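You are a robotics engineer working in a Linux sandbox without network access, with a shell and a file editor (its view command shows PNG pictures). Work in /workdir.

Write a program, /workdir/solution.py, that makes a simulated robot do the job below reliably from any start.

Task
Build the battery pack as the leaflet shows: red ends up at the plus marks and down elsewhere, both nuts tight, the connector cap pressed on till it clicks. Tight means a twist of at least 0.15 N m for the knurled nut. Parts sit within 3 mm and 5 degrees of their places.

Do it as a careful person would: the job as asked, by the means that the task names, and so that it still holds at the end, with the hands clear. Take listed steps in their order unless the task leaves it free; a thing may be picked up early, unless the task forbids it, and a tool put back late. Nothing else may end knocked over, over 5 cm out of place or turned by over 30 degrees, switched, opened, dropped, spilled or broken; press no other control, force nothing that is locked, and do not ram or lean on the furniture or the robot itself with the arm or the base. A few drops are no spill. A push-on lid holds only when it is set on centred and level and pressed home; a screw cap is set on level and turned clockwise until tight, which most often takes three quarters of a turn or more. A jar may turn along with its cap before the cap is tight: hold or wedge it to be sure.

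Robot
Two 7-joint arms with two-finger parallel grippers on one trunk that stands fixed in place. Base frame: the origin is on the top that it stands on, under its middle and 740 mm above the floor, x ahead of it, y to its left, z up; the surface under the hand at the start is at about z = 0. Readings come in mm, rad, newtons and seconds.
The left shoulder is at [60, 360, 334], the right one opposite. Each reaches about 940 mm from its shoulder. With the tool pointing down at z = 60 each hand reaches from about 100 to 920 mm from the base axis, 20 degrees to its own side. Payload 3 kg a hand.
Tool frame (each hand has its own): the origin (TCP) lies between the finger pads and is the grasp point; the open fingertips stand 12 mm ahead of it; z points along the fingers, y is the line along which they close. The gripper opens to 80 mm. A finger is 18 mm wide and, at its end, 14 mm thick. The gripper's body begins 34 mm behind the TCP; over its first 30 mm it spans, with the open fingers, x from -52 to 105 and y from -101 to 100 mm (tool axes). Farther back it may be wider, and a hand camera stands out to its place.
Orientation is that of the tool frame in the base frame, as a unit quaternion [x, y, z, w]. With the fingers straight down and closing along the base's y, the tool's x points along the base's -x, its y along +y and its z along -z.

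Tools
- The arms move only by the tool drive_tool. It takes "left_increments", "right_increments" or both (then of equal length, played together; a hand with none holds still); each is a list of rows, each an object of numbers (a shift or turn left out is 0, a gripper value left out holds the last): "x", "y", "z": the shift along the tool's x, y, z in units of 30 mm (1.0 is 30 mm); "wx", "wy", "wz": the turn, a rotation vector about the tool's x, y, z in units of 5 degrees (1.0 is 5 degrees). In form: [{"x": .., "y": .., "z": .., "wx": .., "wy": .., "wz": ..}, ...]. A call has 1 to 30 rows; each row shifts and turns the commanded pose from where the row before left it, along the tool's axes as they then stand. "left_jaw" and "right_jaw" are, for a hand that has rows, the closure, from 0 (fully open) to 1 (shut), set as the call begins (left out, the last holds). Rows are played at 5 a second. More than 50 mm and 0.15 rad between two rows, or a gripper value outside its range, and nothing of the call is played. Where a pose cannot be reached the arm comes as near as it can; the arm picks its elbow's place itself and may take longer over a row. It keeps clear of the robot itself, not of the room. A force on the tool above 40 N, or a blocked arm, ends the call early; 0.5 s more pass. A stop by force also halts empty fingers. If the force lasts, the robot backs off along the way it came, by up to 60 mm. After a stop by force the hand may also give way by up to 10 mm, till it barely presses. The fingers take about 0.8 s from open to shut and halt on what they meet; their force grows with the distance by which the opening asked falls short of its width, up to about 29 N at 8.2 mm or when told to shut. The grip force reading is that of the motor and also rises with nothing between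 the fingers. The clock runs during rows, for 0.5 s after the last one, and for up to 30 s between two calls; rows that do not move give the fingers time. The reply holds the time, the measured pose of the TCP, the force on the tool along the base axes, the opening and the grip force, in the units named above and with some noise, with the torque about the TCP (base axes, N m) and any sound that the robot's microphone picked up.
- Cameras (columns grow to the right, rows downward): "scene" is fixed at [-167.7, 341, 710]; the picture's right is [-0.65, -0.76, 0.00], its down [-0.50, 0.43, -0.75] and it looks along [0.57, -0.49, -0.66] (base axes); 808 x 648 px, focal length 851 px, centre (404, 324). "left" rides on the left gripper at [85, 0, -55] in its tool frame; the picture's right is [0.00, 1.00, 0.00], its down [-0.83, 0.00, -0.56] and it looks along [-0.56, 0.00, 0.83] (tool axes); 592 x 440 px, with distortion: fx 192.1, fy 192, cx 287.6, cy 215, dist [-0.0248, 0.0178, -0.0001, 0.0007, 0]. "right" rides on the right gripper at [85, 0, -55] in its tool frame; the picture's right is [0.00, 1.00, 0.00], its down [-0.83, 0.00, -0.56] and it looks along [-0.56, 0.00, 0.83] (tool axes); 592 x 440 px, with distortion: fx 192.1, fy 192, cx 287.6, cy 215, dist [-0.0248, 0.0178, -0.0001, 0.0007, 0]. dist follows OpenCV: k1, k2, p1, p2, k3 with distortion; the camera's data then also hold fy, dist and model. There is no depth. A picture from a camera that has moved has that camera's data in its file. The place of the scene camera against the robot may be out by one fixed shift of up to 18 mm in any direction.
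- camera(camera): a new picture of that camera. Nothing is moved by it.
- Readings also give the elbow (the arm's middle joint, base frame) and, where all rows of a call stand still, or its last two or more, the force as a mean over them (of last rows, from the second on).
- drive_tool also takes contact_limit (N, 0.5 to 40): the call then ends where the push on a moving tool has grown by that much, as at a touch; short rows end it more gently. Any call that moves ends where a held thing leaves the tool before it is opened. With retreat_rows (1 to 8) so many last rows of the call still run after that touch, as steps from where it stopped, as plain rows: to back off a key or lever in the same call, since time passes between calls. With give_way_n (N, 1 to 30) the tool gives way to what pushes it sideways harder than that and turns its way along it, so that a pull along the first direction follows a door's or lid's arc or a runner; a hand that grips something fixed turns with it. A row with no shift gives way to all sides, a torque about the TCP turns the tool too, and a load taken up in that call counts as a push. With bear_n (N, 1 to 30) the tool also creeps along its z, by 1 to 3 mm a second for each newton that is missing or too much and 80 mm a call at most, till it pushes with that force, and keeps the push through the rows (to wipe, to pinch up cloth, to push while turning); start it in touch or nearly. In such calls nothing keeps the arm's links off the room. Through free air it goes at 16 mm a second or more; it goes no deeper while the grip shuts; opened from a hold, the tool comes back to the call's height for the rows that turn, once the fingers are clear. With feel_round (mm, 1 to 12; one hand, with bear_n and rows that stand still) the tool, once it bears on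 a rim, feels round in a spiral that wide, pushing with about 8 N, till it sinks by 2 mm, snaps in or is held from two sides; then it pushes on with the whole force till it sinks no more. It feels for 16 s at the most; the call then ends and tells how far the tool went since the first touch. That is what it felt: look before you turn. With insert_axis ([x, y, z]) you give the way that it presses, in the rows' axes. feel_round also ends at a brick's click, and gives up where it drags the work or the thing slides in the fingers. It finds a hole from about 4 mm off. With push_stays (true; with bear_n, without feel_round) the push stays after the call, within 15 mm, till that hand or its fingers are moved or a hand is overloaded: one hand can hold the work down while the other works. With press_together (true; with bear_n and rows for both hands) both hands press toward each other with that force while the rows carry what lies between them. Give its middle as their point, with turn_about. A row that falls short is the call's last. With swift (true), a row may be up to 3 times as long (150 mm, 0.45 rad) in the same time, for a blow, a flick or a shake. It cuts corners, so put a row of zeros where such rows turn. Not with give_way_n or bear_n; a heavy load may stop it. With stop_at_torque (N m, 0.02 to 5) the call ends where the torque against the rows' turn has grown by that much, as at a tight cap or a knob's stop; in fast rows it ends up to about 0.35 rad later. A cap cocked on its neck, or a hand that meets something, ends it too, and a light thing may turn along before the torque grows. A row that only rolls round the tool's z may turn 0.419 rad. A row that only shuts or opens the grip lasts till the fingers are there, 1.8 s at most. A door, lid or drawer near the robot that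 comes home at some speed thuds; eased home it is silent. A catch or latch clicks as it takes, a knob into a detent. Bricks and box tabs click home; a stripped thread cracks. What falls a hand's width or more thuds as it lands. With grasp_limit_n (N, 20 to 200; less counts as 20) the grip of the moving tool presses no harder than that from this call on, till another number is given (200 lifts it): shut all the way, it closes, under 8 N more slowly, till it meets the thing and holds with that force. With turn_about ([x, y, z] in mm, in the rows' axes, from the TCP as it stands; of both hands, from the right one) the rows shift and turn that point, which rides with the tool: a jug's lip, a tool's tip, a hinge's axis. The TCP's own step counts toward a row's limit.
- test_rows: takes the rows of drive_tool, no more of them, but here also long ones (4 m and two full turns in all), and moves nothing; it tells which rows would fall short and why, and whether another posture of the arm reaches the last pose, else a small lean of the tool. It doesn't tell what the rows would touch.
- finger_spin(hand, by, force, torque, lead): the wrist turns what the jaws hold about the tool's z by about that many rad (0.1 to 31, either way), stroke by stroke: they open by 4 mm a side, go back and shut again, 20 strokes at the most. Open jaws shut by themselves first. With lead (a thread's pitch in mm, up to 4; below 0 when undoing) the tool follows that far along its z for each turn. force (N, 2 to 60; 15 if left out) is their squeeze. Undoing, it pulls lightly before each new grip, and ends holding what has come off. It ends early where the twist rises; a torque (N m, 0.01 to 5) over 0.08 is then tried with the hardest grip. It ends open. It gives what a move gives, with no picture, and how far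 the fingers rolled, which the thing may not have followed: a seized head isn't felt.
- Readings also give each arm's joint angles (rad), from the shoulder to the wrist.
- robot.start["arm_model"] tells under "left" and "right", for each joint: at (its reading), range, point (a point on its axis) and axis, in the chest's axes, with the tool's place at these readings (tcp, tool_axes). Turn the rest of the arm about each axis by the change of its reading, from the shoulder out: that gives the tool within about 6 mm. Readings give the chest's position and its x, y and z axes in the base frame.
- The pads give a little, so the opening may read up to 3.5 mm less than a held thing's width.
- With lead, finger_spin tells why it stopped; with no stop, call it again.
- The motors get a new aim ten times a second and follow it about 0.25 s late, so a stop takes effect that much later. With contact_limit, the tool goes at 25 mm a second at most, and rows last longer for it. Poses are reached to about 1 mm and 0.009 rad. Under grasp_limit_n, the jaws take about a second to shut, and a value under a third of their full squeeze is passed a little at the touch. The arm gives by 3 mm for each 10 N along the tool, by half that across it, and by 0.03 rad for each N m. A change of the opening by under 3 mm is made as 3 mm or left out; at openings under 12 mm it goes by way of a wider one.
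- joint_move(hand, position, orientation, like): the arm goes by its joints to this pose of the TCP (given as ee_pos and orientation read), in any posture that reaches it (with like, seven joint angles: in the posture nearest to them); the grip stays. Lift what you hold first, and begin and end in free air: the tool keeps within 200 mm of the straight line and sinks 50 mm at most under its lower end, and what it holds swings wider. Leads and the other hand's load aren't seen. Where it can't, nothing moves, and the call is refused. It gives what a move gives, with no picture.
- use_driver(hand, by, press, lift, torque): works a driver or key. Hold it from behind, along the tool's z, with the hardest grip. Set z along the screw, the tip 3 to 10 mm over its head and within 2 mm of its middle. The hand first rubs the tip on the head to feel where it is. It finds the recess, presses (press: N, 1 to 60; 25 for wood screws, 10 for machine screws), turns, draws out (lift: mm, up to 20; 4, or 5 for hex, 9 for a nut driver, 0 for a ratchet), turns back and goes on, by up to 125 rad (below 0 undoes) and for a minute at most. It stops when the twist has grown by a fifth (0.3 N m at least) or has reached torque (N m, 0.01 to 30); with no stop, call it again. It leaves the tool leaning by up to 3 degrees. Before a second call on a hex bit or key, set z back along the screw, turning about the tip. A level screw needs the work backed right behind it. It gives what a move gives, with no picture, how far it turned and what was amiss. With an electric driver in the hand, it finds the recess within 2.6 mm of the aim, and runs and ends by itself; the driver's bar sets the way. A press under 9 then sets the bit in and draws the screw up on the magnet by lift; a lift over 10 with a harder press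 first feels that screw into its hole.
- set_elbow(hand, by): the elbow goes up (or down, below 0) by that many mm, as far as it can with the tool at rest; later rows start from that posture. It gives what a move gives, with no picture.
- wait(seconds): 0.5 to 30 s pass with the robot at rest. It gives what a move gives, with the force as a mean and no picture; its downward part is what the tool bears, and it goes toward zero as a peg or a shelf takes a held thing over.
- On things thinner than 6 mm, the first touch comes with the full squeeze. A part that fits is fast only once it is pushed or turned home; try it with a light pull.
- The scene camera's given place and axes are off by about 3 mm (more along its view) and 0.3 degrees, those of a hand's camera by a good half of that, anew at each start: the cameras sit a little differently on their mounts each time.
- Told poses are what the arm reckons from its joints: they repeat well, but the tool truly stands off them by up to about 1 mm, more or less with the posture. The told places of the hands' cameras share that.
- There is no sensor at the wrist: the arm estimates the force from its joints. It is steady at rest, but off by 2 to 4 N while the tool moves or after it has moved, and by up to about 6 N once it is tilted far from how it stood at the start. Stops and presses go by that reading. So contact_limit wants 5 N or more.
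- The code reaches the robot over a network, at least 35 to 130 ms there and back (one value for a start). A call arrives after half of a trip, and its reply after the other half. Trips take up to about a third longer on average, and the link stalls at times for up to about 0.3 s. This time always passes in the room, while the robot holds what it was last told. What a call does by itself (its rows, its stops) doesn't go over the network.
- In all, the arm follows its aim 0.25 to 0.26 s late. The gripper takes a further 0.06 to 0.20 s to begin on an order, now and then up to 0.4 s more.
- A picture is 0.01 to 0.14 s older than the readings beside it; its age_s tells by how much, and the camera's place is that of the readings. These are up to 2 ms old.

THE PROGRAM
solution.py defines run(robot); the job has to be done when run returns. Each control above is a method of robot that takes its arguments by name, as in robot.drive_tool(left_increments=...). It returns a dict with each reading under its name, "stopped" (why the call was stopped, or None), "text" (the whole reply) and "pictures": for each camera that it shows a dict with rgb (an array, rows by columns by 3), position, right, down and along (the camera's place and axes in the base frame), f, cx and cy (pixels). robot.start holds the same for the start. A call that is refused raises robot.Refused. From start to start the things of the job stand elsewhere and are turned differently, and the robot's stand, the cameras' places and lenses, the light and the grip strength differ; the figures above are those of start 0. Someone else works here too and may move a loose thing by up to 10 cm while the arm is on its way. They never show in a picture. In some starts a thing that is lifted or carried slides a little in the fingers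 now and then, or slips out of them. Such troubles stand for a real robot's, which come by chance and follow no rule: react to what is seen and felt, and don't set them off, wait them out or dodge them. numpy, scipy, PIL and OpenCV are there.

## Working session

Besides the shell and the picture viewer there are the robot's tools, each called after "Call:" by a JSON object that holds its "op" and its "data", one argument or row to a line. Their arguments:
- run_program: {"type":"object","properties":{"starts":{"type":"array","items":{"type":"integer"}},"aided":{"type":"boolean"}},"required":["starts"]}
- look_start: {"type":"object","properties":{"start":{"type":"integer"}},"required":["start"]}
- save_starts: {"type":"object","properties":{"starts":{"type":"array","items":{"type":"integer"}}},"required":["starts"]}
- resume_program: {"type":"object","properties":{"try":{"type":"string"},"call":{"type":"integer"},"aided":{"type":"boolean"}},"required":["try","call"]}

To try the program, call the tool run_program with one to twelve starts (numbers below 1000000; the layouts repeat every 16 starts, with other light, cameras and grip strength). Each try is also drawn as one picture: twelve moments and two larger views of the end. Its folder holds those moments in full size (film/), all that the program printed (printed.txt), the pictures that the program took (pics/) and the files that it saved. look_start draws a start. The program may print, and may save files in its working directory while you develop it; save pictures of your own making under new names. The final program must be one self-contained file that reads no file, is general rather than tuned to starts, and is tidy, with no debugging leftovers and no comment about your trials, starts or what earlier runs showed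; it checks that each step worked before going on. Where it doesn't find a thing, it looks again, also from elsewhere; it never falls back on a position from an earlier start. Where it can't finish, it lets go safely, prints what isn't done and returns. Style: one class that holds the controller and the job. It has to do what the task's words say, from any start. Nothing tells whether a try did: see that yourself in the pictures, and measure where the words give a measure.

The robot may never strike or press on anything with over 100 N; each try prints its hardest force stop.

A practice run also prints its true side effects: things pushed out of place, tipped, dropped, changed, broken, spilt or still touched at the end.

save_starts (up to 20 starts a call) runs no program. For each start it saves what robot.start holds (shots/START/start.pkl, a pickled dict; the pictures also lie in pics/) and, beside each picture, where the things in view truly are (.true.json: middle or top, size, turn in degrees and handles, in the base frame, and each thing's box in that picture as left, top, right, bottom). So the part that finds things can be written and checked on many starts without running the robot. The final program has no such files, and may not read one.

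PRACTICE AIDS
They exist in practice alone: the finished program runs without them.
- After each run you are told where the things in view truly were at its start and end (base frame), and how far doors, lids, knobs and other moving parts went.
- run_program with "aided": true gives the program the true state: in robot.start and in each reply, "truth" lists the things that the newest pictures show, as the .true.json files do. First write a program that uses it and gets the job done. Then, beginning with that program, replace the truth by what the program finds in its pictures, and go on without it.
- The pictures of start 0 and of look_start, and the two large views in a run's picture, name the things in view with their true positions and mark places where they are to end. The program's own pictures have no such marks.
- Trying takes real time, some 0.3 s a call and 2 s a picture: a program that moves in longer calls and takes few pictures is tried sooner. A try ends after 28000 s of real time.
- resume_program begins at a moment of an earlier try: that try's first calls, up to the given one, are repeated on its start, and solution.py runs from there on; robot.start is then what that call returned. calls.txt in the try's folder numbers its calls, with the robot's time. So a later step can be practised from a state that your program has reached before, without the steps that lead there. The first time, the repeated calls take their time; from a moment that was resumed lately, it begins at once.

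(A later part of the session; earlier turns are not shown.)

```bash
cd /workdir; cat src/d_planning.py
```

```text
# ---------------------------------------------------------------- the arms

def arm_model(start, hand):
    model = start['arm_model'][hand]
    chest = np.array(start['chest position'])
    low, high = np.array(model['range']).T
    return SimpleNamespace(at=np.array(model['at']), low=low, high=high, axes=np.array(model['axis']),
                           points=model['point'] + chest, side=-np.sign(model['axis'][0][2]),
                           tool=pose(model['tcp'] + chest, np.array(model['tool_axes']).T))


def forward(arm, joints):
    """For rows of joint angles: the tool's poses, and a point on and the direction of each joint's axis."""
    frame = np.tile(np.eye(4), (len(joints), 1, 1))
    points, axes = [], []
    for angles, axis, point in zip((joints - arm.at).T, arm.axes, arm.points):
        points.append(frame[:, :3, :3] @ point + frame[:, :3, 3])
        axes.append(frame[:, :3, :3] @ axis)
        step = np.tile(np.eye(4), (len(joints), 1, 1))
        step[:, :3, :3] = Rotation.from_rotvec(angles[:, None] * unit(axis)).as_matrix()
        step[:, :3, 3] = point - step[:, :3, :3] @ point
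        frame = frame @ step
    return frame @ arm.tool, np.stack(points, 1), np.stack(axes, 1)


def heading(tools):
    """How far the tool is turned about the vertical from DOWN, its lean aside."""
    return np.arctan2(-tools[..., 1, 0] - tools[..., 0, 1], tools[..., 1, 1] - tools[..., 0, 0])


def bearing(arm, tools):
    """The direction of the wrist as seen from the shoulder."""
    wrist = tools[..., :3, 3] - 200 * tools[..., :3, 2] - arm.points[0]
    return np.arctan2(wrist[..., 1], wrist[..., 0])


def wrapped(angle, middle=0):
    return (angle - middle + np.pi) % (2 * np.pi) + middle - np.pi


def inverse(arm, tools):
    """Joint angles for each pose with the elbow up, whether they reach it, and where the wrist then is."""
    joints = np.tile([0, .2, 0, 2.2, 0, .8, 0], (len(tools), 1))
    joints[:, 0] = -arm.side * bearing(arm, tools)
    joints[:, 6] = wrapped(arm.side * (heading(tools) - bearing(arm, tools)), (arm.low[6] + arm.high[6]) / 2)
    low, high = arm.low + .08, arm.high - .08
    ease = np.tile([1, 1, .4, 1, 1, 1, 1], (len(tools), 1))
    for _ in range(18):
        reached, points, axes = forward(arm, joints)
        error = np.c_[(tools - reached)[:, :3, 3] / 300,
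                      Rotation.from_matrix(tools[:, :3, :3] @ reached[:, :3, :3].mT).as_rotvec()]
        rates = np.concatenate([np.cross(axes, reached[:, None, :3, 3] - points) / 300, axes], 2)
        weights = ease * np.where((joints <= low) | (joints >= high), .1, 1)
        rates *= weights[..., None]
        step = weights * (rates @ np.linalg.solve(rates.mT @ rates + 5e-4 * np.eye(6), error[..., None]))[..., 0]
        joints = np.clip(joints + step / np.maximum(1, 2 * np.abs(step).max(1, keepdims=True)), low, high)
    return joints, np.linalg.norm(error, axis=1) < .003, points[:, 4]


# ---------------------------------------------------------------- room for the hand

MARGINS = (1, 3, 6, 11)
CRAMPED = np.array([np.inf, 4, 1.5, .5, 0])  # the cost of a pose by how many of the margins it keeps
WRIST_POINTS = np.array([(58, 0, -25), (-58, 0, -25), (0, 58, -25), (0, -58, -25), (0, 0, -65)])


def grid_index(points):
    index = np.clip(points[..., :2] - AREA[0] + .5, 0, AREA[1] - AREA[0] - 1).astype(int)
    return index[..., 0], index[..., 1]


def relief(mat, things, clutter):
    """Maps of the height of the floor and of what stands on it, the latter also grown by each of the margins."""
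    spots = ground(1)
    heights = np.zeros(spots.shape[:2], np.float32)
    np.maximum.at(heights, grid_index(clutter), clutter[:, 2] + np.where(clutter[:, 2] > 80, 60, 1))
    heights = cv2.dilate(heights, np.ones((3, 3)))
    floor = np.zeros_like(heights)
    for thing in (mat, *things):
        back = np.linalg.inv(thing.pose)
        for solid in SHAPES[thing.kind].solids:
            window = tuple(slice(i.min(), i.max() + 1) for i in grid_index(carry(thing.pose, solid.corners)))
            enter, leave = crossing(solid.planes, carry(back, spots[window] + 999 * UP), -back[:3, 2])
            layer = floor if thing is mat else heights
            layer[window] = np.maximum(layer[window], (999 - enter) * (enter < leave))
    for x, y, radius in POSTS:
        cv2.circle(heights, (int(y - AREA[0, 1]), int(x - AREA[0, 0])), radius, 999, -1)
    grown = [cv2.dilate(heights, cv2.getStructuringElement(cv2.MORPH_ELLIPSE, (2 * m + 1,) * 2)) for m in MARGINS]
    floor = cv2.dilate(floor, np.ones((3, 3))) + .7
    return SimpleNamespace(floor=floor, heights=heights, grown=[
        np.maximum(floor, (layer + .6 * (margin - 1)) * (layer > 0)) for layer, margin in zip(grown, MARGINS)])


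def room(terrain, points):
    """For each set of points, how many of the margins it keeps."""
    index = grid_index(points)
    return sum((points[..., 2] > layer[index]).all(-1) for layer in terrain.grown)


def hand_points(tools, width, load=np.zeros((0, 3))):
    """Points on the hand and its load at each pose; those of the hand's body are set a little low, for safety."""
    points = np.vstack([HAND_POINTS, finger_points(width, -1), finger_points(width, 1), load])
    points = points @ tools[:, :3, :3].mT + tools[:, None, :3, 3]
    points[:, :len(HAND_POINTS), 2] -= 2.5
    return points


def effort(arm, terrain, tools, width):
    """How cramped the hand and how strained the arm would be at each pose; infinite where it can't be."""
    cost = CRAMPED[room(terrain, hand_points(tools, width))]
    free = np.isfinite(cost)
    if free.any():
        joints, reached, wrist = inverse(arm, tools[free])
        to_limit = np.minimum(joints - arm.low, arm.high - joints)
        strain = 6 * np.maximum(0, .4 - to_limit).sum(1) + .5 * np.abs(joints[:, 2])
        cost[free] += np.where(reached, strain + CRAMPED[room(terrain, wrist[:, None] + WRIST_POINTS)], np.inf)
    return cost


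def cheapest(costs, count=None):
    order = np.argsort(costs)[:count]
    return order[np.isfinite(costs[order])]


# ---------------------------------------------------------------- paths

def between(start, end, turning, count):
    """Poses from after the start to the end, turning about the vertical by the given angle on the way."""
    ends = Rotation.from_matrix([start[:3, :3], turn('z', -np.degrees(turning)) @ end[:3, :3]])
    lean = (ends[0].inv() * ends[1]).as_rotvec()
    return [pose(start[:3, 3] + share * (end - start)[:3, 3],
                 turn('z', share * np.degrees(turning)) @ (ends[0] * Rotation.from_rotvec(share * lean)).as_matrix())
            for share in np.arange(1, count + 1) / count]


def subdivided(path, shift, angle):
    """The path with more poses put in, so that no step shifts or turns by more than is given."""
    poses = [path[0]]
    for start, end in zip(path, path[1:]):
        turned = Rotation.from_matrix(start[:3, :3].T @ end[:3, :3]).magnitude()
        count = int(max(np.linalg.norm((end - start)[:3, 3]) / shift, turned / angle) + .999)
        poses += between(start, end, 0, count)
    return poses


def rows_along(path):
    """The increments of drive_tool that lead from the path's first pose through the others."""
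    rows = []
    for start, end in zip(path, path[1:]):
        step = np.linalg.inv(start) @ end
        values = np.r_[step[:3, 3] / 30, Rotation.from_matrix(step[:3, :3]).as_rotvec(degrees=True) / 5]
        rows.append(dict(zip(('x', 'y', 'z', 'wx', 'wy', 'wz'), values.tolist())))
    return rows


def routes(arm, terrain, start, roll, end, width, load, hub):
    """Paths that rise, cross over everything and sink to the end: straight, then by way of the hub.

    The wrist's roll at the start tells which way round the hand has to turn.
    """
    end_roll = inverse(arm, end[None])[0][0, 6]
    turning = wrapped(heading(end) - heading(start),
                      arm.side * (end_roll - roll) + bearing(arm, end) - bearing(arm, start))
    midway = pose(hub, turn('z', np.degrees(heading(start) + turning / 2)) @ DOWN)
    for stops, turns in (([start, end], [1]), ([start, midway, end], [.5, .5]),
                         ([start, pose(hub, start[:3, :3]), pose(hub, end[:3, :3]), end], [0, 1, 0])):
        for clear in (122, 160):
            def raised(tool):
                return shifted(tool, UP * max(0, clear - hand_points(tool[None], width, load)[0, :, 2].min()))
            path = [raised(start)]
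            for first, second, share in zip(stops, stops[1:], turns):
                count = 1 + int(abs(share * turning))
                path += map(raised, between(raised(first), raised(second), share * turning, count))
            if room(terrain, hand_points(np.array(subdivided(path, 20, .15)), width, load)).min() >= 2:
                yield [*path, end]
                break


def viewpoints(point, distances, tilts):
    """Poses of the tool that point at a point from all round, and the yaw and the distance of each."""
    table = lattice(range(-180, 180, 15), tilts, distances)
    axes = turn('zy', table[:, :2]) @ DOWN
    return (np.array([pose(point - distance * a[:, 2], a) for a, distance in zip(axes, table[:, 2])]),
            table[:, 0], table[:, 2])


# ---------------------------------------------------------------- grips

def holding(width, along, travel, tilts=(0,), aslant=(0,), short=0, drop=0):
    """How a kind of part is handled.

    width: between the jaws. along, aslant: how far up its axis the TCP goes to fit it and to turn it.
    travel: how far it sinks after it meets the pack. tilts: of the tool, at which it can be fitted.
    short: by how many degrees a turn may fall short. drop: how far over its seat it is let go.
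    """
    return SimpleNamespace(width=width, along=along, travel=travel, tilts=tilts, aslant=aslant, short=short, drop=drop)


HOLDS = {'cell': holding(18, 34.5, 10, aslant=(26, 14, 2), drop=11),
         'sleeve': holding(13, 16.5, 63, aslant=(12,), short=8),
         'collar': holding(52, 3.5, 34),
         'bridge': holding(13, 11.5, 5, tilts=(0, -15, 15)),
         'cover': holding(52, 3, 14),
         'nut': holding(20, 7, 4, short=15, drop=4.5),
         'cap': holding(21, 7.5, 7, tilts=(30, 35, 40, 45), short=15)}
SPINS = {'bridge': range(0, 360, 90), 'collar': (0, 180), 'cover': (0, 180), 'cap': (0, 180)}
GAPE, RELEASE = 12, 7  # how much wider than a part the jaws open to take it and to let it go
HOVER = 22
FINGERTIPS = lattice((-9, 9), (0,), (12,))


def spins_of(kind):
    return SPINS.get(kind, range(0, 360, 15))


def lifted(local, up, bottom):
    """The tool's pose in a part's frame, moved along up until the fingertips are clear of the level bottom."""
    return shifted(local, up * max(0, bottom + 1.3 - (carry(local, FINGERTIPS) @ up).min()))


def hover_over(tool):
    """The pose from which the tool comes down to a grip: as nearly over it as keeps the part between the fingers."""
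    return shifted(tool, HOVER * unit(UP - tool[2, 1] * tool[:3, 1]))


def grip_frames(part, goal, purpose):
    """Frames within the part whose z is to point up next: in the goal's stance, or as it stands for a shift."""
    for flip in (0, 180) if part.kind == 'sleeve' and purpose != 'shift' else (180 * (goal[2, 2] < 0),):
        axes = turn('x', flip)
        up = part.pose[2, :3] @ axes
        if part.kind in ROUND:
            axes = axes @ turn('z', np.degrees(np.arctan2(up[1], up[0])))
            up = part.pose[2, :3] @ axes
        if purpose == 'shift':
            axes = axes @ swing(UP, np.sign(up) * (np.abs(up) == np.abs(up).max()))
        yield pose(axes=axes)


def grip_points(part, purpose, corners, across, over):
    """Where in its grip frame the TCP may go on a part, and a cost for each."""
    hold, length = HOLDS[part.kind], np.ptp(corners @ across)
    if purpose == 'turn' and part.kind != 'bridge':
        return [(height * (-1 if over else 1) * UP, rank) for rank, height in enumerate(hold.aslant)]
    height = hold.along if purpose == 'fit' or part.kind == 'bridge' else max(0, corners[:, 2].max() - 6)
    offsets = (0,) if length < 50 else (0, -18, 18) if purpose == 'fit' else np.linspace(-1, 1, 5) * (length / 2 - 11)
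    return [(height * UP + offset * across, abs(offset) / 15) for offset in offsets]


def grips(part, goal, purpose):
    """Ways to take a part, to 'fit' it, to 'turn' it toward its goal's stance or to 'shift' it as it stands.

    Each has the tool's pose, the part's pose in the tool, the part's own directions that are up when it is let go
    and once it has settled, the width between the jaws, their opening beforehand and a cost.
    """
    kind, hold, fitting = part.kind, HOLDS[part.kind], purpose == 'fit'
    found = []
    for frame in grip_frames(part, goal, purpose):
        placed = part.pose @ frame
        up_now = placed[2, :3]
        corners = carry(np.linalg.inv(frame), SHAPES[kind].corners)
        by_knob = kind == 'bridge' and frame[2, 2] > .5
        over = purpose == 'turn' and up_now[2] < -.5  # it takes two turns
        spins = spins_of(kind) if fitting or (abs(frame[2, 2]) > .5 and kind != 'cap') else range(0, 360, 90)
        for spin, tilt, short in product(spins, hold.tilts if fitting else range(-150, 151, 5),
                                         {0, hold.short * (purpose == 'turn')}):
            axes = turn('zy', (spin, tilt)) @ DOWN
            across, closing = turn('z', spin).T[:2]
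            stance = across * np.sign(tilt) if over else UP
            up = Rotation.from_rotvec(short * np.sign(tilt) * closing, degrees=True).apply(stance)
            slants = np.degrees(np.arccos(np.clip(-axes[:, 2] @ np.c_[up_now, up], -1, 1)))
            width = hold.width if by_knob else np.ptp(corners @ closing)
            if slants.max() > 63 or abs(closing @ up_now) > (.2 if kind in ROUND else .5) or width > 66:
                continue
            for (point, cost), skew in product(grip_points(part, purpose, corners, across, over),
                                               range(-24, 25, 8) if by_knob and not fitting else (0,)):
                local = pose(point, axes)
                if by_knob:
                    local = lifted(local, UP, SHAPES[kind].solids[0].high)
                elif not (fitting and kind == 'cover' and placed[2, 3] > MAT_TOP + 7):  # on its stand
                    for direction in (up_now, up):
                        local = lifted(local, direction, (corners @ direction).min())
                cost += (slants ** 2).sum() / 1500 + (abs(skew) + short) / 8 + 5 * abs(closing @ up_now)
                found += [SimpleNamespace(tool=placed @ pose(axes=turn('z', skew)) @ local, width=width,
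                                          held=np.linalg.inv(frame @ local), up=frame[:3, :3] @ up,
                                          stance=frame[:3, :3] @ stance, opening=round(width + gape + 4 * bool(skew)),
                                          cost=cost + 2.5 * (gape < GAPE)) for gape in (GAPE, GAPE / 2)]
    return found


def settled(kind, grip, place):
    """A part that has been let go at a place, once it has come to rest."""
    corners = SHAPES[kind].corners
    sunk = (corners @ grip.stance).min() - (corners @ grip.up).min()
    return thing_at(kind, pose(place[:3, 3] - sunk * UP, swing(place[:3, :3] @ grip.stance, UP) @ place[:3, :3]))


def ranked_grips(arm, terrain, options):
    """The grips that the arm can take with their costs, the best first."""
    costs = np.array([grip.cost for grip in options])
    openings = np.array([grip.opening for grip in options])
    for opening in set(openings):
        tools = np.array([grip.tool for grip in options])[openings == opening]
        costs[openings == opening] += effort(arm, terrain, tools, opening)
    return [(costs[index], options[index]) for index in cheapest(costs)]


def seats(kind, goal):
    """The poses that count as the goal, as high over it as the part is let go."""
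    flips = (0, 180) if kind == 'sleeve' else (0,)
    return np.array([shifted(goal, HOLDS[kind].drop * UP) @ pose(axes=turn('zx', (spin, flip)))
                     for spin in spins_of(kind) for flip in flips])


def resting_places(terrain, part, up):
    """Poses on level, roomy ground for a part with one of its axes up, and a cost for each."""
    def distance_from(mask):
        return cv2.distanceTransform((~mask).astype(np.uint8), cv2.DIST_L2, 3)

    on_mat = terrain.floor > MAT_TOP
    spots = ground(20).reshape(-1, 3)
    spots[:, 2] = MAT_TOP * on_mat[grid_index(spots)]
    places = np.array([standing(part.kind, up, yaw, np.zeros(3)) for yaw in range(0, 360, 15)])
    places = np.repeat(places[None], len(spots), 0)
    places[..., :3, 3] += spots[:, None]
    places = places.reshape(-1, 4, 4)
    corners = SHAPES[part.kind].corners
    outline = lattice(*np.linspace(corners.min(0), corners.max(0), 3).T)
    under = grid_index(outline @ places[:, :3, :3].mT + places[:, None, :3, 3])
    middle = grid_index(places[:, :3, 3])
    to_mat, to_table = distance_from(on_mat), distance_from(~on_mat)
    to_things = distance_from(terrain.heights > 0)[under].min(1)
    moved = np.linalg.norm((places - part.pose)[:, :2, 3], axis=1)
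    costs = (np.maximum(0, 115 - distance_from(terrain.heights > 48)[middle]) / 20
             + np.maximum(0, 40 - to_things) / 8 + moved / 150 + to_mat[middle] / 40
             + np.maximum(0, 240 - places[:, 0, 3]) / 20)
    level = (to_table[under].min(1) > 8) | (to_mat[under].min(1) > 28)
    best = cheapest(np.where(level & (to_things > 12) & (moved > 15) & (to_mat[middle] < 110), costs, np.inf), 900)
    return places[best], costs[best]


def ranked_targets(arm, terrain, grip, places, costs):
    """The places at which the arm can let go of a part that it holds by the grip, with their costs, the best first."""
    tools = places @ np.linalg.inv(grip.held)
    turning = np.abs(wrapped(heading(tools) - heading(grip.tool)))
    costs = costs + turning / 3 + effort(arm, terrain, tools, grip.width + RELEASE)
    return [(costs[index], places[index]) for index in cheapest(costs)]
```

```bash
cd /workdir; cat src/e_job.py
```

```text
# ---------------------------------------------------------------- the job

HANDS = ('left', 'right')
READY = [.7, -.3, 0, 2.25, 0, 1.2, -.7]  # joint angles of either arm, high over the mat
AWAY = [.2, -.6, -1.3, 2.2, -.6, 1.1, 0]  # and out at its own side
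NUT_TORQUE = .25


def leaflet_steps(plus):
    """The leaflet's steps, each a list of places in the base's frame; those of one step are filled in any order."""
    def places(kind, spots, height):
        return [SimpleNamespace(kind=kind, pose=pose((*spot, height)), filled=False) for spot in spots]

    cells = places('cell', WELLS, 11.5)
    for cell, red_up in zip(cells, np.repeat(plus, 2)):
        cell.pose[:3, :3] = turn('x', 0 if red_up else 180)
    return [cells[:4], cells[4:], places('sleeve', RODS, 15), places('collar', [(0, 0)], 39.5),
            places('bridge', POCKETS, 51.5), places('cover', [(0, 0)], 52.5), places('nut', RODS, 62.5),
            places('cap', [PLUG], -1.5)]


class PackBuilder:
    """Drives one arm at a time, with the other out of the way. A setback is raised as a RuntimeError."""

    def __init__(self, robot):
        self.robot = robot
        self.reply = robot.start
        self.arms = {hand: arm_model(robot.start, hand) for hand in HANDS}
        self.mounts = {hand: pose() for hand in HANDS}
        self.calibrated = set()
        self.hand = None
        self.aim = None
        self.held = None
        self.base = self.leaflet = None
        self.steps = []
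        self.parts = []
        self.clutter = np.zeros((0, 3))
        self.bumps = np.zeros((0, 3))

    # ------------------------------------------------------------ moving

    def reading(self, name):
        return self.reply[f'{self.hand}_{name}']

    def tool(self):
        return pose(self.reading('ee_pos'), Rotation.from_quat(self.reading('orientation')).as_matrix())

    def play(self, rows, **options):
        self.reply = self.robot.drive_tool(**{f'{self.hand}_increments': rows}, **options)
        if self.held and self.reading('width') < self.held.width - 5:
            kind, self.held, self.aim = self.held.kind, None, self.tool()
            raise RuntimeError(f'the {kind} has slipped out of the fingers')

    def drive(self, path, step=45, contact=None):
        """Moves through the poses. With a contact limit it tells whether it has touched something on the way."""
        poses = subdivided([self.aim, *path], step, .14)
        rows = rows_along([*poses, poses[-1]])
        for first in range(0, len(rows), 30):
            self.play(rows[first:first + 30], **({'contact_limit': contact} if contact else {}))
            self.aim = poses[min(first + 30, len(poses) - 1)]
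            if self.reply['stopped'] or np.linalg.norm((self.tool() - self.aim)[:3, 3]) > 7:
                self.aim = self.tool()
                if contact:
                    return True
                raise RuntimeError(f'the {self.hand} arm fell short: {self.reply["stopped"]}')
        return False

    def settle(self, target, tolerance=.3):
        """Works off what the tool stands beside the target."""
        for _ in range(5):
            error = np.r_[(target - self.tool())[:3, 3],
                          Rotation.from_matrix(target[:3, :3] @ self.tool()[:3, :3].T).as_rotvec()]
            if np.linalg.norm(error * [1, 1, .5, 50, 50, 50]) < 1.3 * tolerance:
                break
            self.drive([nudged(self.aim, .8 * error)])

    def set_jaws(self, width):
        self.play([{'x': 0.}], **{f'{self.hand}_jaw': float(np.clip(1 - width / 80, 0, 1))})

    def can_drive(self, path):
        try:
            rows = rows_along([self.aim, *path])
            return 'fall short' not in self.robot.test_rows(**{f'{self.hand}_increments': rows})['text']
        except self.robot.Refused:
            return False

    def paths(self, terrain, target, width, held=None, start=None):
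        arm = self.arms[self.hand]
        roll = self.reading('joint angles')[6] if start is None else inverse(arm, start[None])[0][0, 6]
        load = carry(held.pose, SHAPES[held.kind].corners) if held else np.zeros((0, 3))
        return routes(arm, terrain, self.aim if start is None else start, roll, target, width, load,
                      self.base.pose[:3, 3] * [0, 1, 0] + (380, 0, 230))

    def travel(self, terrain, target):
        """Goes to the target over everything, if a way there is found."""
        path = next(filter(self.can_drive, self.paths(terrain, target, self.reading('width'), self.held)), None)
        if path:
            self.drive(path)
        return bool(path)

    def assume(self, joints):
        target = forward(self.arms[self.hand], np.array([joints]))[0][0]
        self.reply = self.robot.joint_move(hand=self.hand, position=target[:3, 3].tolist(), like=joints,
                                           orientation=Rotation.from_matrix(target[:3, :3]).as_quat().tolist())
        self.aim = self.tool()

    def withdraw(self):
        """Takes the hand up from the work and back into the ready posture."""
        terrain, upright = self.terrain(), forward(self.arms[self.hand], np.array([READY]))[0][0]
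        if not self.travel(terrain, upright):
            self.drive([shifted(self.aim, UP * max(0, 300 - self.aim[2, 3]))])
        self.assume(READY)

    def take_up(self, hand):
        """Makes a hand the working one, with its camera calibrated."""
        if hand != self.hand:
            self.withdraw()
            self.assume(AWAY)
            self.hand = hand
            self.assume(READY)
        if hand not in self.calibrated:
            self.look_at_base()

    # ------------------------------------------------------------ what stands where

    def open_places(self):
        return [place for step in self.steps for place in step if not place.filled]

    def goal(self, place):
        return self.base.pose @ place.pose

    def pack(self, before=None):
        """The base with what is on it, or with all that will be on it when the last part of a kind is due."""
        places = [place for step in self.steps for place in step]
        due = max([i for i, place in enumerate(places) if place.kind == before and not place.filled], default=0)
        return [self.base] + [thing_at(place.kind, self.goal(place))
                              for i, place in enumerate(places) if place.filled or i < due]

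    def things(self, but=None):
        return [self.leaflet, *self.pack(), *(part for part in self.parts if part is not but)]

    def terrain(self, things=None):
        return relief(mat_under(self.base), things or self.things(), np.vstack([self.clutter, self.bumps]))

    def terrain_when_due(self, part):
        order = [step[0].kind for step in self.steps]
        later = [p for p in self.parts if order.index(p.kind) > order.index(part.kind)]
        return self.terrain([self.leaflet, *self.pack(part.kind), *later])

    # ------------------------------------------------------------ looking

    def picture(self):
        picture = self.robot.camera(camera=self.hand)['pictures'][self.hand]
        return make_view(picture, self.hand, self.mounts[self.hand], self.tool(), self.reading('width'))

    def look(self, point, yaw, distances, tilts, but=None):
        """Pictures of a point, from as near and with the hand turned as nearly to the yaw as can be: one or none."""
        terrain = self.terrain()
        tools, yaws, reaches = viewpoints(point, distances, tilts)
        costs = reaches / 40 + np.abs(wrapped(np.radians(yaws - yaw))) * 3
        costs += effort(self.arms[self.hand], terrain, tools, self.reading('width'))
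        costs[room(terrain, hand_points(tools, self.reading('width'))) < len(MARGINS)] = np.inf
        if but:
            eyes = tools[:, :3] @ (85, 0, -55, 1)
            costs += [0 if cost == np.inf or in_sight(eye, point[None], self.things(but))[0] else 4
                      for eye, cost in zip(eyes, costs)]
        for index in cheapest(costs, 6):
            if self.travel(terrain, tools[index]):
                return [self.picture()]
        return []

    def look_at_base(self, views=()):
        """Views of the base from several sides, which also calibrate the hand's camera."""
        views = list(views)
        for yaw in (0, -55, -110, 110, 55):
            views += self.look(self.base.pose[:3, 3], yaw, (100, 130), (0,))
        calibrate(self.base, views, self.mounts)
        if agreement(self.base, views[-3:], self.pack()[1:])[0] < .3:
            raise RuntimeError('the base is not where it was taken to be')
        self.calibrated.add(self.hand)
        return views

    def begin(self):
        """Finds the base and the leaflet from high up, puts one arm out of the way and reads the marks."""
        views = []
        for self.hand, side in zip(HANDS[::-1], (-1, 1)):
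            self.aim = self.tool()
            self.drive([shifted(self.aim, UP * max(0, 340 - self.aim[2, 3])),
                        pose((370, 260 * side - 50, 330), turn('y', 25) @ DOWN)])
            views.append(self.picture())
            if side < 0:
                self.assume(AWAY)
        for y in (-40, -220, 100):
            self.drive([pose((370, y, 330), self.aim[:3, :3])])
            views.append(self.picture())
            self.base = find_base(views)
            self.leaflet = self.base and find_leaflet(views, self.base)
            if self.leaflet:
                break
        else:
            raise RuntimeError('the mat with the base and the leaflet are not in sight')
        views = self.look_at_base([view for view in views if view.hand == self.hand])
        for yaw in (20, -20, 180):
            plus = plus_columns(self.base, views)
            if plus is not None:
                break
            views += self.look(self.base.pose[:3, 3], yaw, (90,), (-15,))
        else:
            raise RuntimeError('the marks on the base cannot be read')
        self.steps = leaflet_steps(plus)
        return views

    def missing(self):
        return {kind: sum(place.kind == kind for place in self.open_places())
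                - sum(part.kind == kind for part in self.parts) for kind in KINDS}

    def survey(self, views=(), wide=False):
        """Looks over the whole mat and round it, keeps the parts that are still in place and finds the others."""
        views = list(views)
        self.set_jaws(80)
        sides = (-330, -165, 0, 165, 330) if wide else (-250, -85, 85, 250)
        for row, x in enumerate((-140, 0, 130) if wide else (-100, 70)):
            for y in sides[::(-1) ** row]:
                views += self.look(self.base.pose[:3, 3] * [1, 1, 0] + (x, y, 0), 0, (185, 230), (20,))
        self.find_base_again(views)
        self.leaflet = find_leaflet(views, self.base) or self.leaflet
        mat = mat_under(self.base)
        self.parts = [part for part in self.parts if self.still_there(part, best_views(views, part.pose[:3, 3], 4))]
        old = list(self.parts)
        for margin in (110, 110, 320 if wide else 180):
            if any(self.missing().values()):
                self.parts += find_parts(views, mat, self.leaflet, self.pack() + self.parts, self.missing(), margin)
        self.clutter = find_clutter(views, mat, self.leaflet, self.pack() + self.parts)
        for part in [part for part in self.parts if not any(part is kept for kept in old)]:
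            part.views = best_views(views, part.pose[:3, 3], 3)
            if part.kind in ('nut', 'cap') or not part.resting or abs(part.pose[2, 2]) < .9 or score(part) < .35:
                self.inspect(part)

    def find_base_again(self, views):
        """Follows the base if it has been moved."""
        others = self.pack()[1:]
        if score(refit(self.base, views, RESTING, others)) < .2:
            self.base = find_base(views) or self.base
        self.base = refit(self.base, best_views(views, self.base.pose[:3, 3], 6), RESTING, self.pack()[1:])

    def still_there(self, part, views):
        seen = fit(part, views, RESTING if part.resting else TUMBLED, self.things(part))
        return score(seen) > .3 and np.linalg.norm((seen.pose - part.pose)[:3, 3]) < 2.5

    def inspect(self, part):
        """Looks closely from several sides at how a part lies; it is forgotten if it isn't there."""
        middle, others = part.pose[:3, 3], self.things(part)
        level = np.argmin(np.abs(part.pose[2, :3]) + [0, .5, .2])
        yaw = np.degrees(np.arctan2(part.pose[1, level], part.pose[0, level]))
        views = []
        for aside in (0, 180, 90, -90):
            views += self.look(middle, yaw + aside, (60, 90, 125), (-15, 0, 20), but=part)
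            if aside == 0:
                continue
            seen = identify(part.kind, middle, views + part.views, mat_under(self.base), others)
            if part.kind == 'cap':
                seen.pose = cap_turned_to_opening(seen, views, others)
            if seen.pose is not None and score(seen) > .3:
                part.pose, part.resting, part.views, part.checked = seen.pose, seen.resting, views, False
                return
        self.parts = [other for other in self.parts if other is not part]

    def find_all(self):
        """Surveys the work until every part that is still to be fitted is found, if need be with the other hand."""
        for attempt in range(3):
            if not any(self.missing().values()):
                return
            if attempt == 2:
                self.take_up(HANDS[self.hand == HANDS[0]])
            self.survey(wide=attempt > 0)

    # ------------------------------------------------------------ planning

    def plans(self, hand, terrain, part, place, purpose):
        """Grips with the pose at which the part is then let go, and their costs, the better grips first."""
        arm, goal, spots = self.arms[hand], self.goal(place), {}
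        later = None if purpose == 'fit' else self.terrain_when_due(part)
        for grip_cost, grip in ranked_grips(arm, terrain, grips(part, goal, purpose))[:30]:
            if purpose == 'fit':
                targets = ranked_targets(arm, terrain, grip, seats(part.kind, goal), 0)[:2]
            else:
                key = tuple(grip.up.round(2))
                spots[key] = spots.get(key) or resting_places(terrain, part, grip.up)
                targets = ranked_targets(arm, terrain, grip, *spots[key])[:60:6]
                targets = islice((t for t in targets if self.leads_on(settled(part.kind, grip, t[1]), place, later)), 2)
            for cost, target in targets:
                yield grip_cost + cost, grip, target

    def leads_on(self, part, place, terrain):
        """Whether a part that lies so can be fitted, or else turned further."""
        goal = self.goal(place)
        upright = part.pose[2, 2] * goal[2, 2] > .9 or (part.kind == 'sleeve' and part.pose[2, 2] < -.9)
        if upright:
            return any(cost < 7 for hand in HANDS for cost, *_ in islice(self.plans(hand, terrain, part, place, 'fit'), 1))
        return any(ranked_grips(arm, terrain, grips(part, goal, 'turn')) for arm in self.arms.values())

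    def try_to(self, purpose, part, place):
        """Carries a part to its place or to a better spot by the best plan that the arms can follow, if any."""
        terrain = self.terrain(self.things(part))
        choices = []
        for hand in HANDS:
            plans = self.plans(hand, terrain, part, place, purpose)
            first = next(plans, None)
            if first:
                choices.append((first[0] + 2 * (hand != self.hand), hand, chain([first], islice(plans, 14))))
        for _, hand, plans in sorted(choices):
            self.take_up(hand)
            for _, grip, target in plans:
                path = self.whole_way(terrain, part, grip, target, purpose == 'fit')
                if path:
                    self.pick(part, grip, path)
                    if purpose == 'fit':
                        self.fit_in(part, place, target)
                    else:
                        self.put_down(part, target)
                    return True
        return False

    def whole_way(self, terrain, part, grip, target, fitting):
        """The path to over the part, if the arm can also take it from there and bring it to the target."""
        release = target @ np.linalg.inv(grip.held)
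        rise = HOLDS[part.kind].travel + 8 if fitting else HOVER
        for path in self.paths(self.terrain(), hover_over(grip.tool), max(grip.opening, self.reading('width'))):
            if self.can_drive([*path, grip.tool]):
                onward = self.paths(terrain, shifted(release, rise * UP), grip.width, thing_at(part.kind, grip.held),
                                    start=grip.tool)
                if any(self.can_drive([*path, grip.tool, *rest, release]) for rest in onward):
                    return path
        return None

    def clear_the_way(self):
        """Moves the parts that could no longer be taken once the pack has grown. Tells whether it has moved one."""
        for part in self.parts:
            if not part.checked:
                place = next(place for place in self.open_places() if place.kind == part.kind)
                options, terrain = grips(part, self.goal(place), 'shift'), self.terrain_when_due(part)
                part.checked = any(ranked[0][0] < 4 for arm in self.arms.values()
                                   for ranked in [ranked_grips(arm, terrain, options)] if ranked)
                if not part.checked and part.moves < 2 and self.try_to('shift', part, place):
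                    return True
        return False

    def work_on(self, step):
        """Fits one part of the step, or else brings one nearer to being fitted."""
        def amiss(part, place):
            return -abs(part.pose[2, 2]) if part.kind == 'sleeve' else -part.pose[2, 2] * place.pose[2, 2]

        pairs = sorted(((part, place) for place in step for part in self.parts
                        if part.kind == place.kind and not place.filled), key=lambda pair: round(amiss(*pair)))
        for purpose, least, most in (('fit', -1, -.85), ('turn', -.95, .5), ('shift', -1, .5), ('turn', .5, 1),
                                     ('shift', .5, 1)):
            for part, place in pairs:
                if least - .01 <= amiss(part, place) <= most + .01 and self.try_to(purpose, part, place):
                    return
        for part, _ in pairs[:1]:
            for other in sorted(self.parts, key=lambda p: np.linalg.norm((p.pose - part.pose)[:3, 3]))[1:4]:
                if self.try_to('shift', other, next(p for p in self.open_places() if p.kind == other.kind)):
                    return
        raise RuntimeError(f'no {step[0].kind} can be reached')
```

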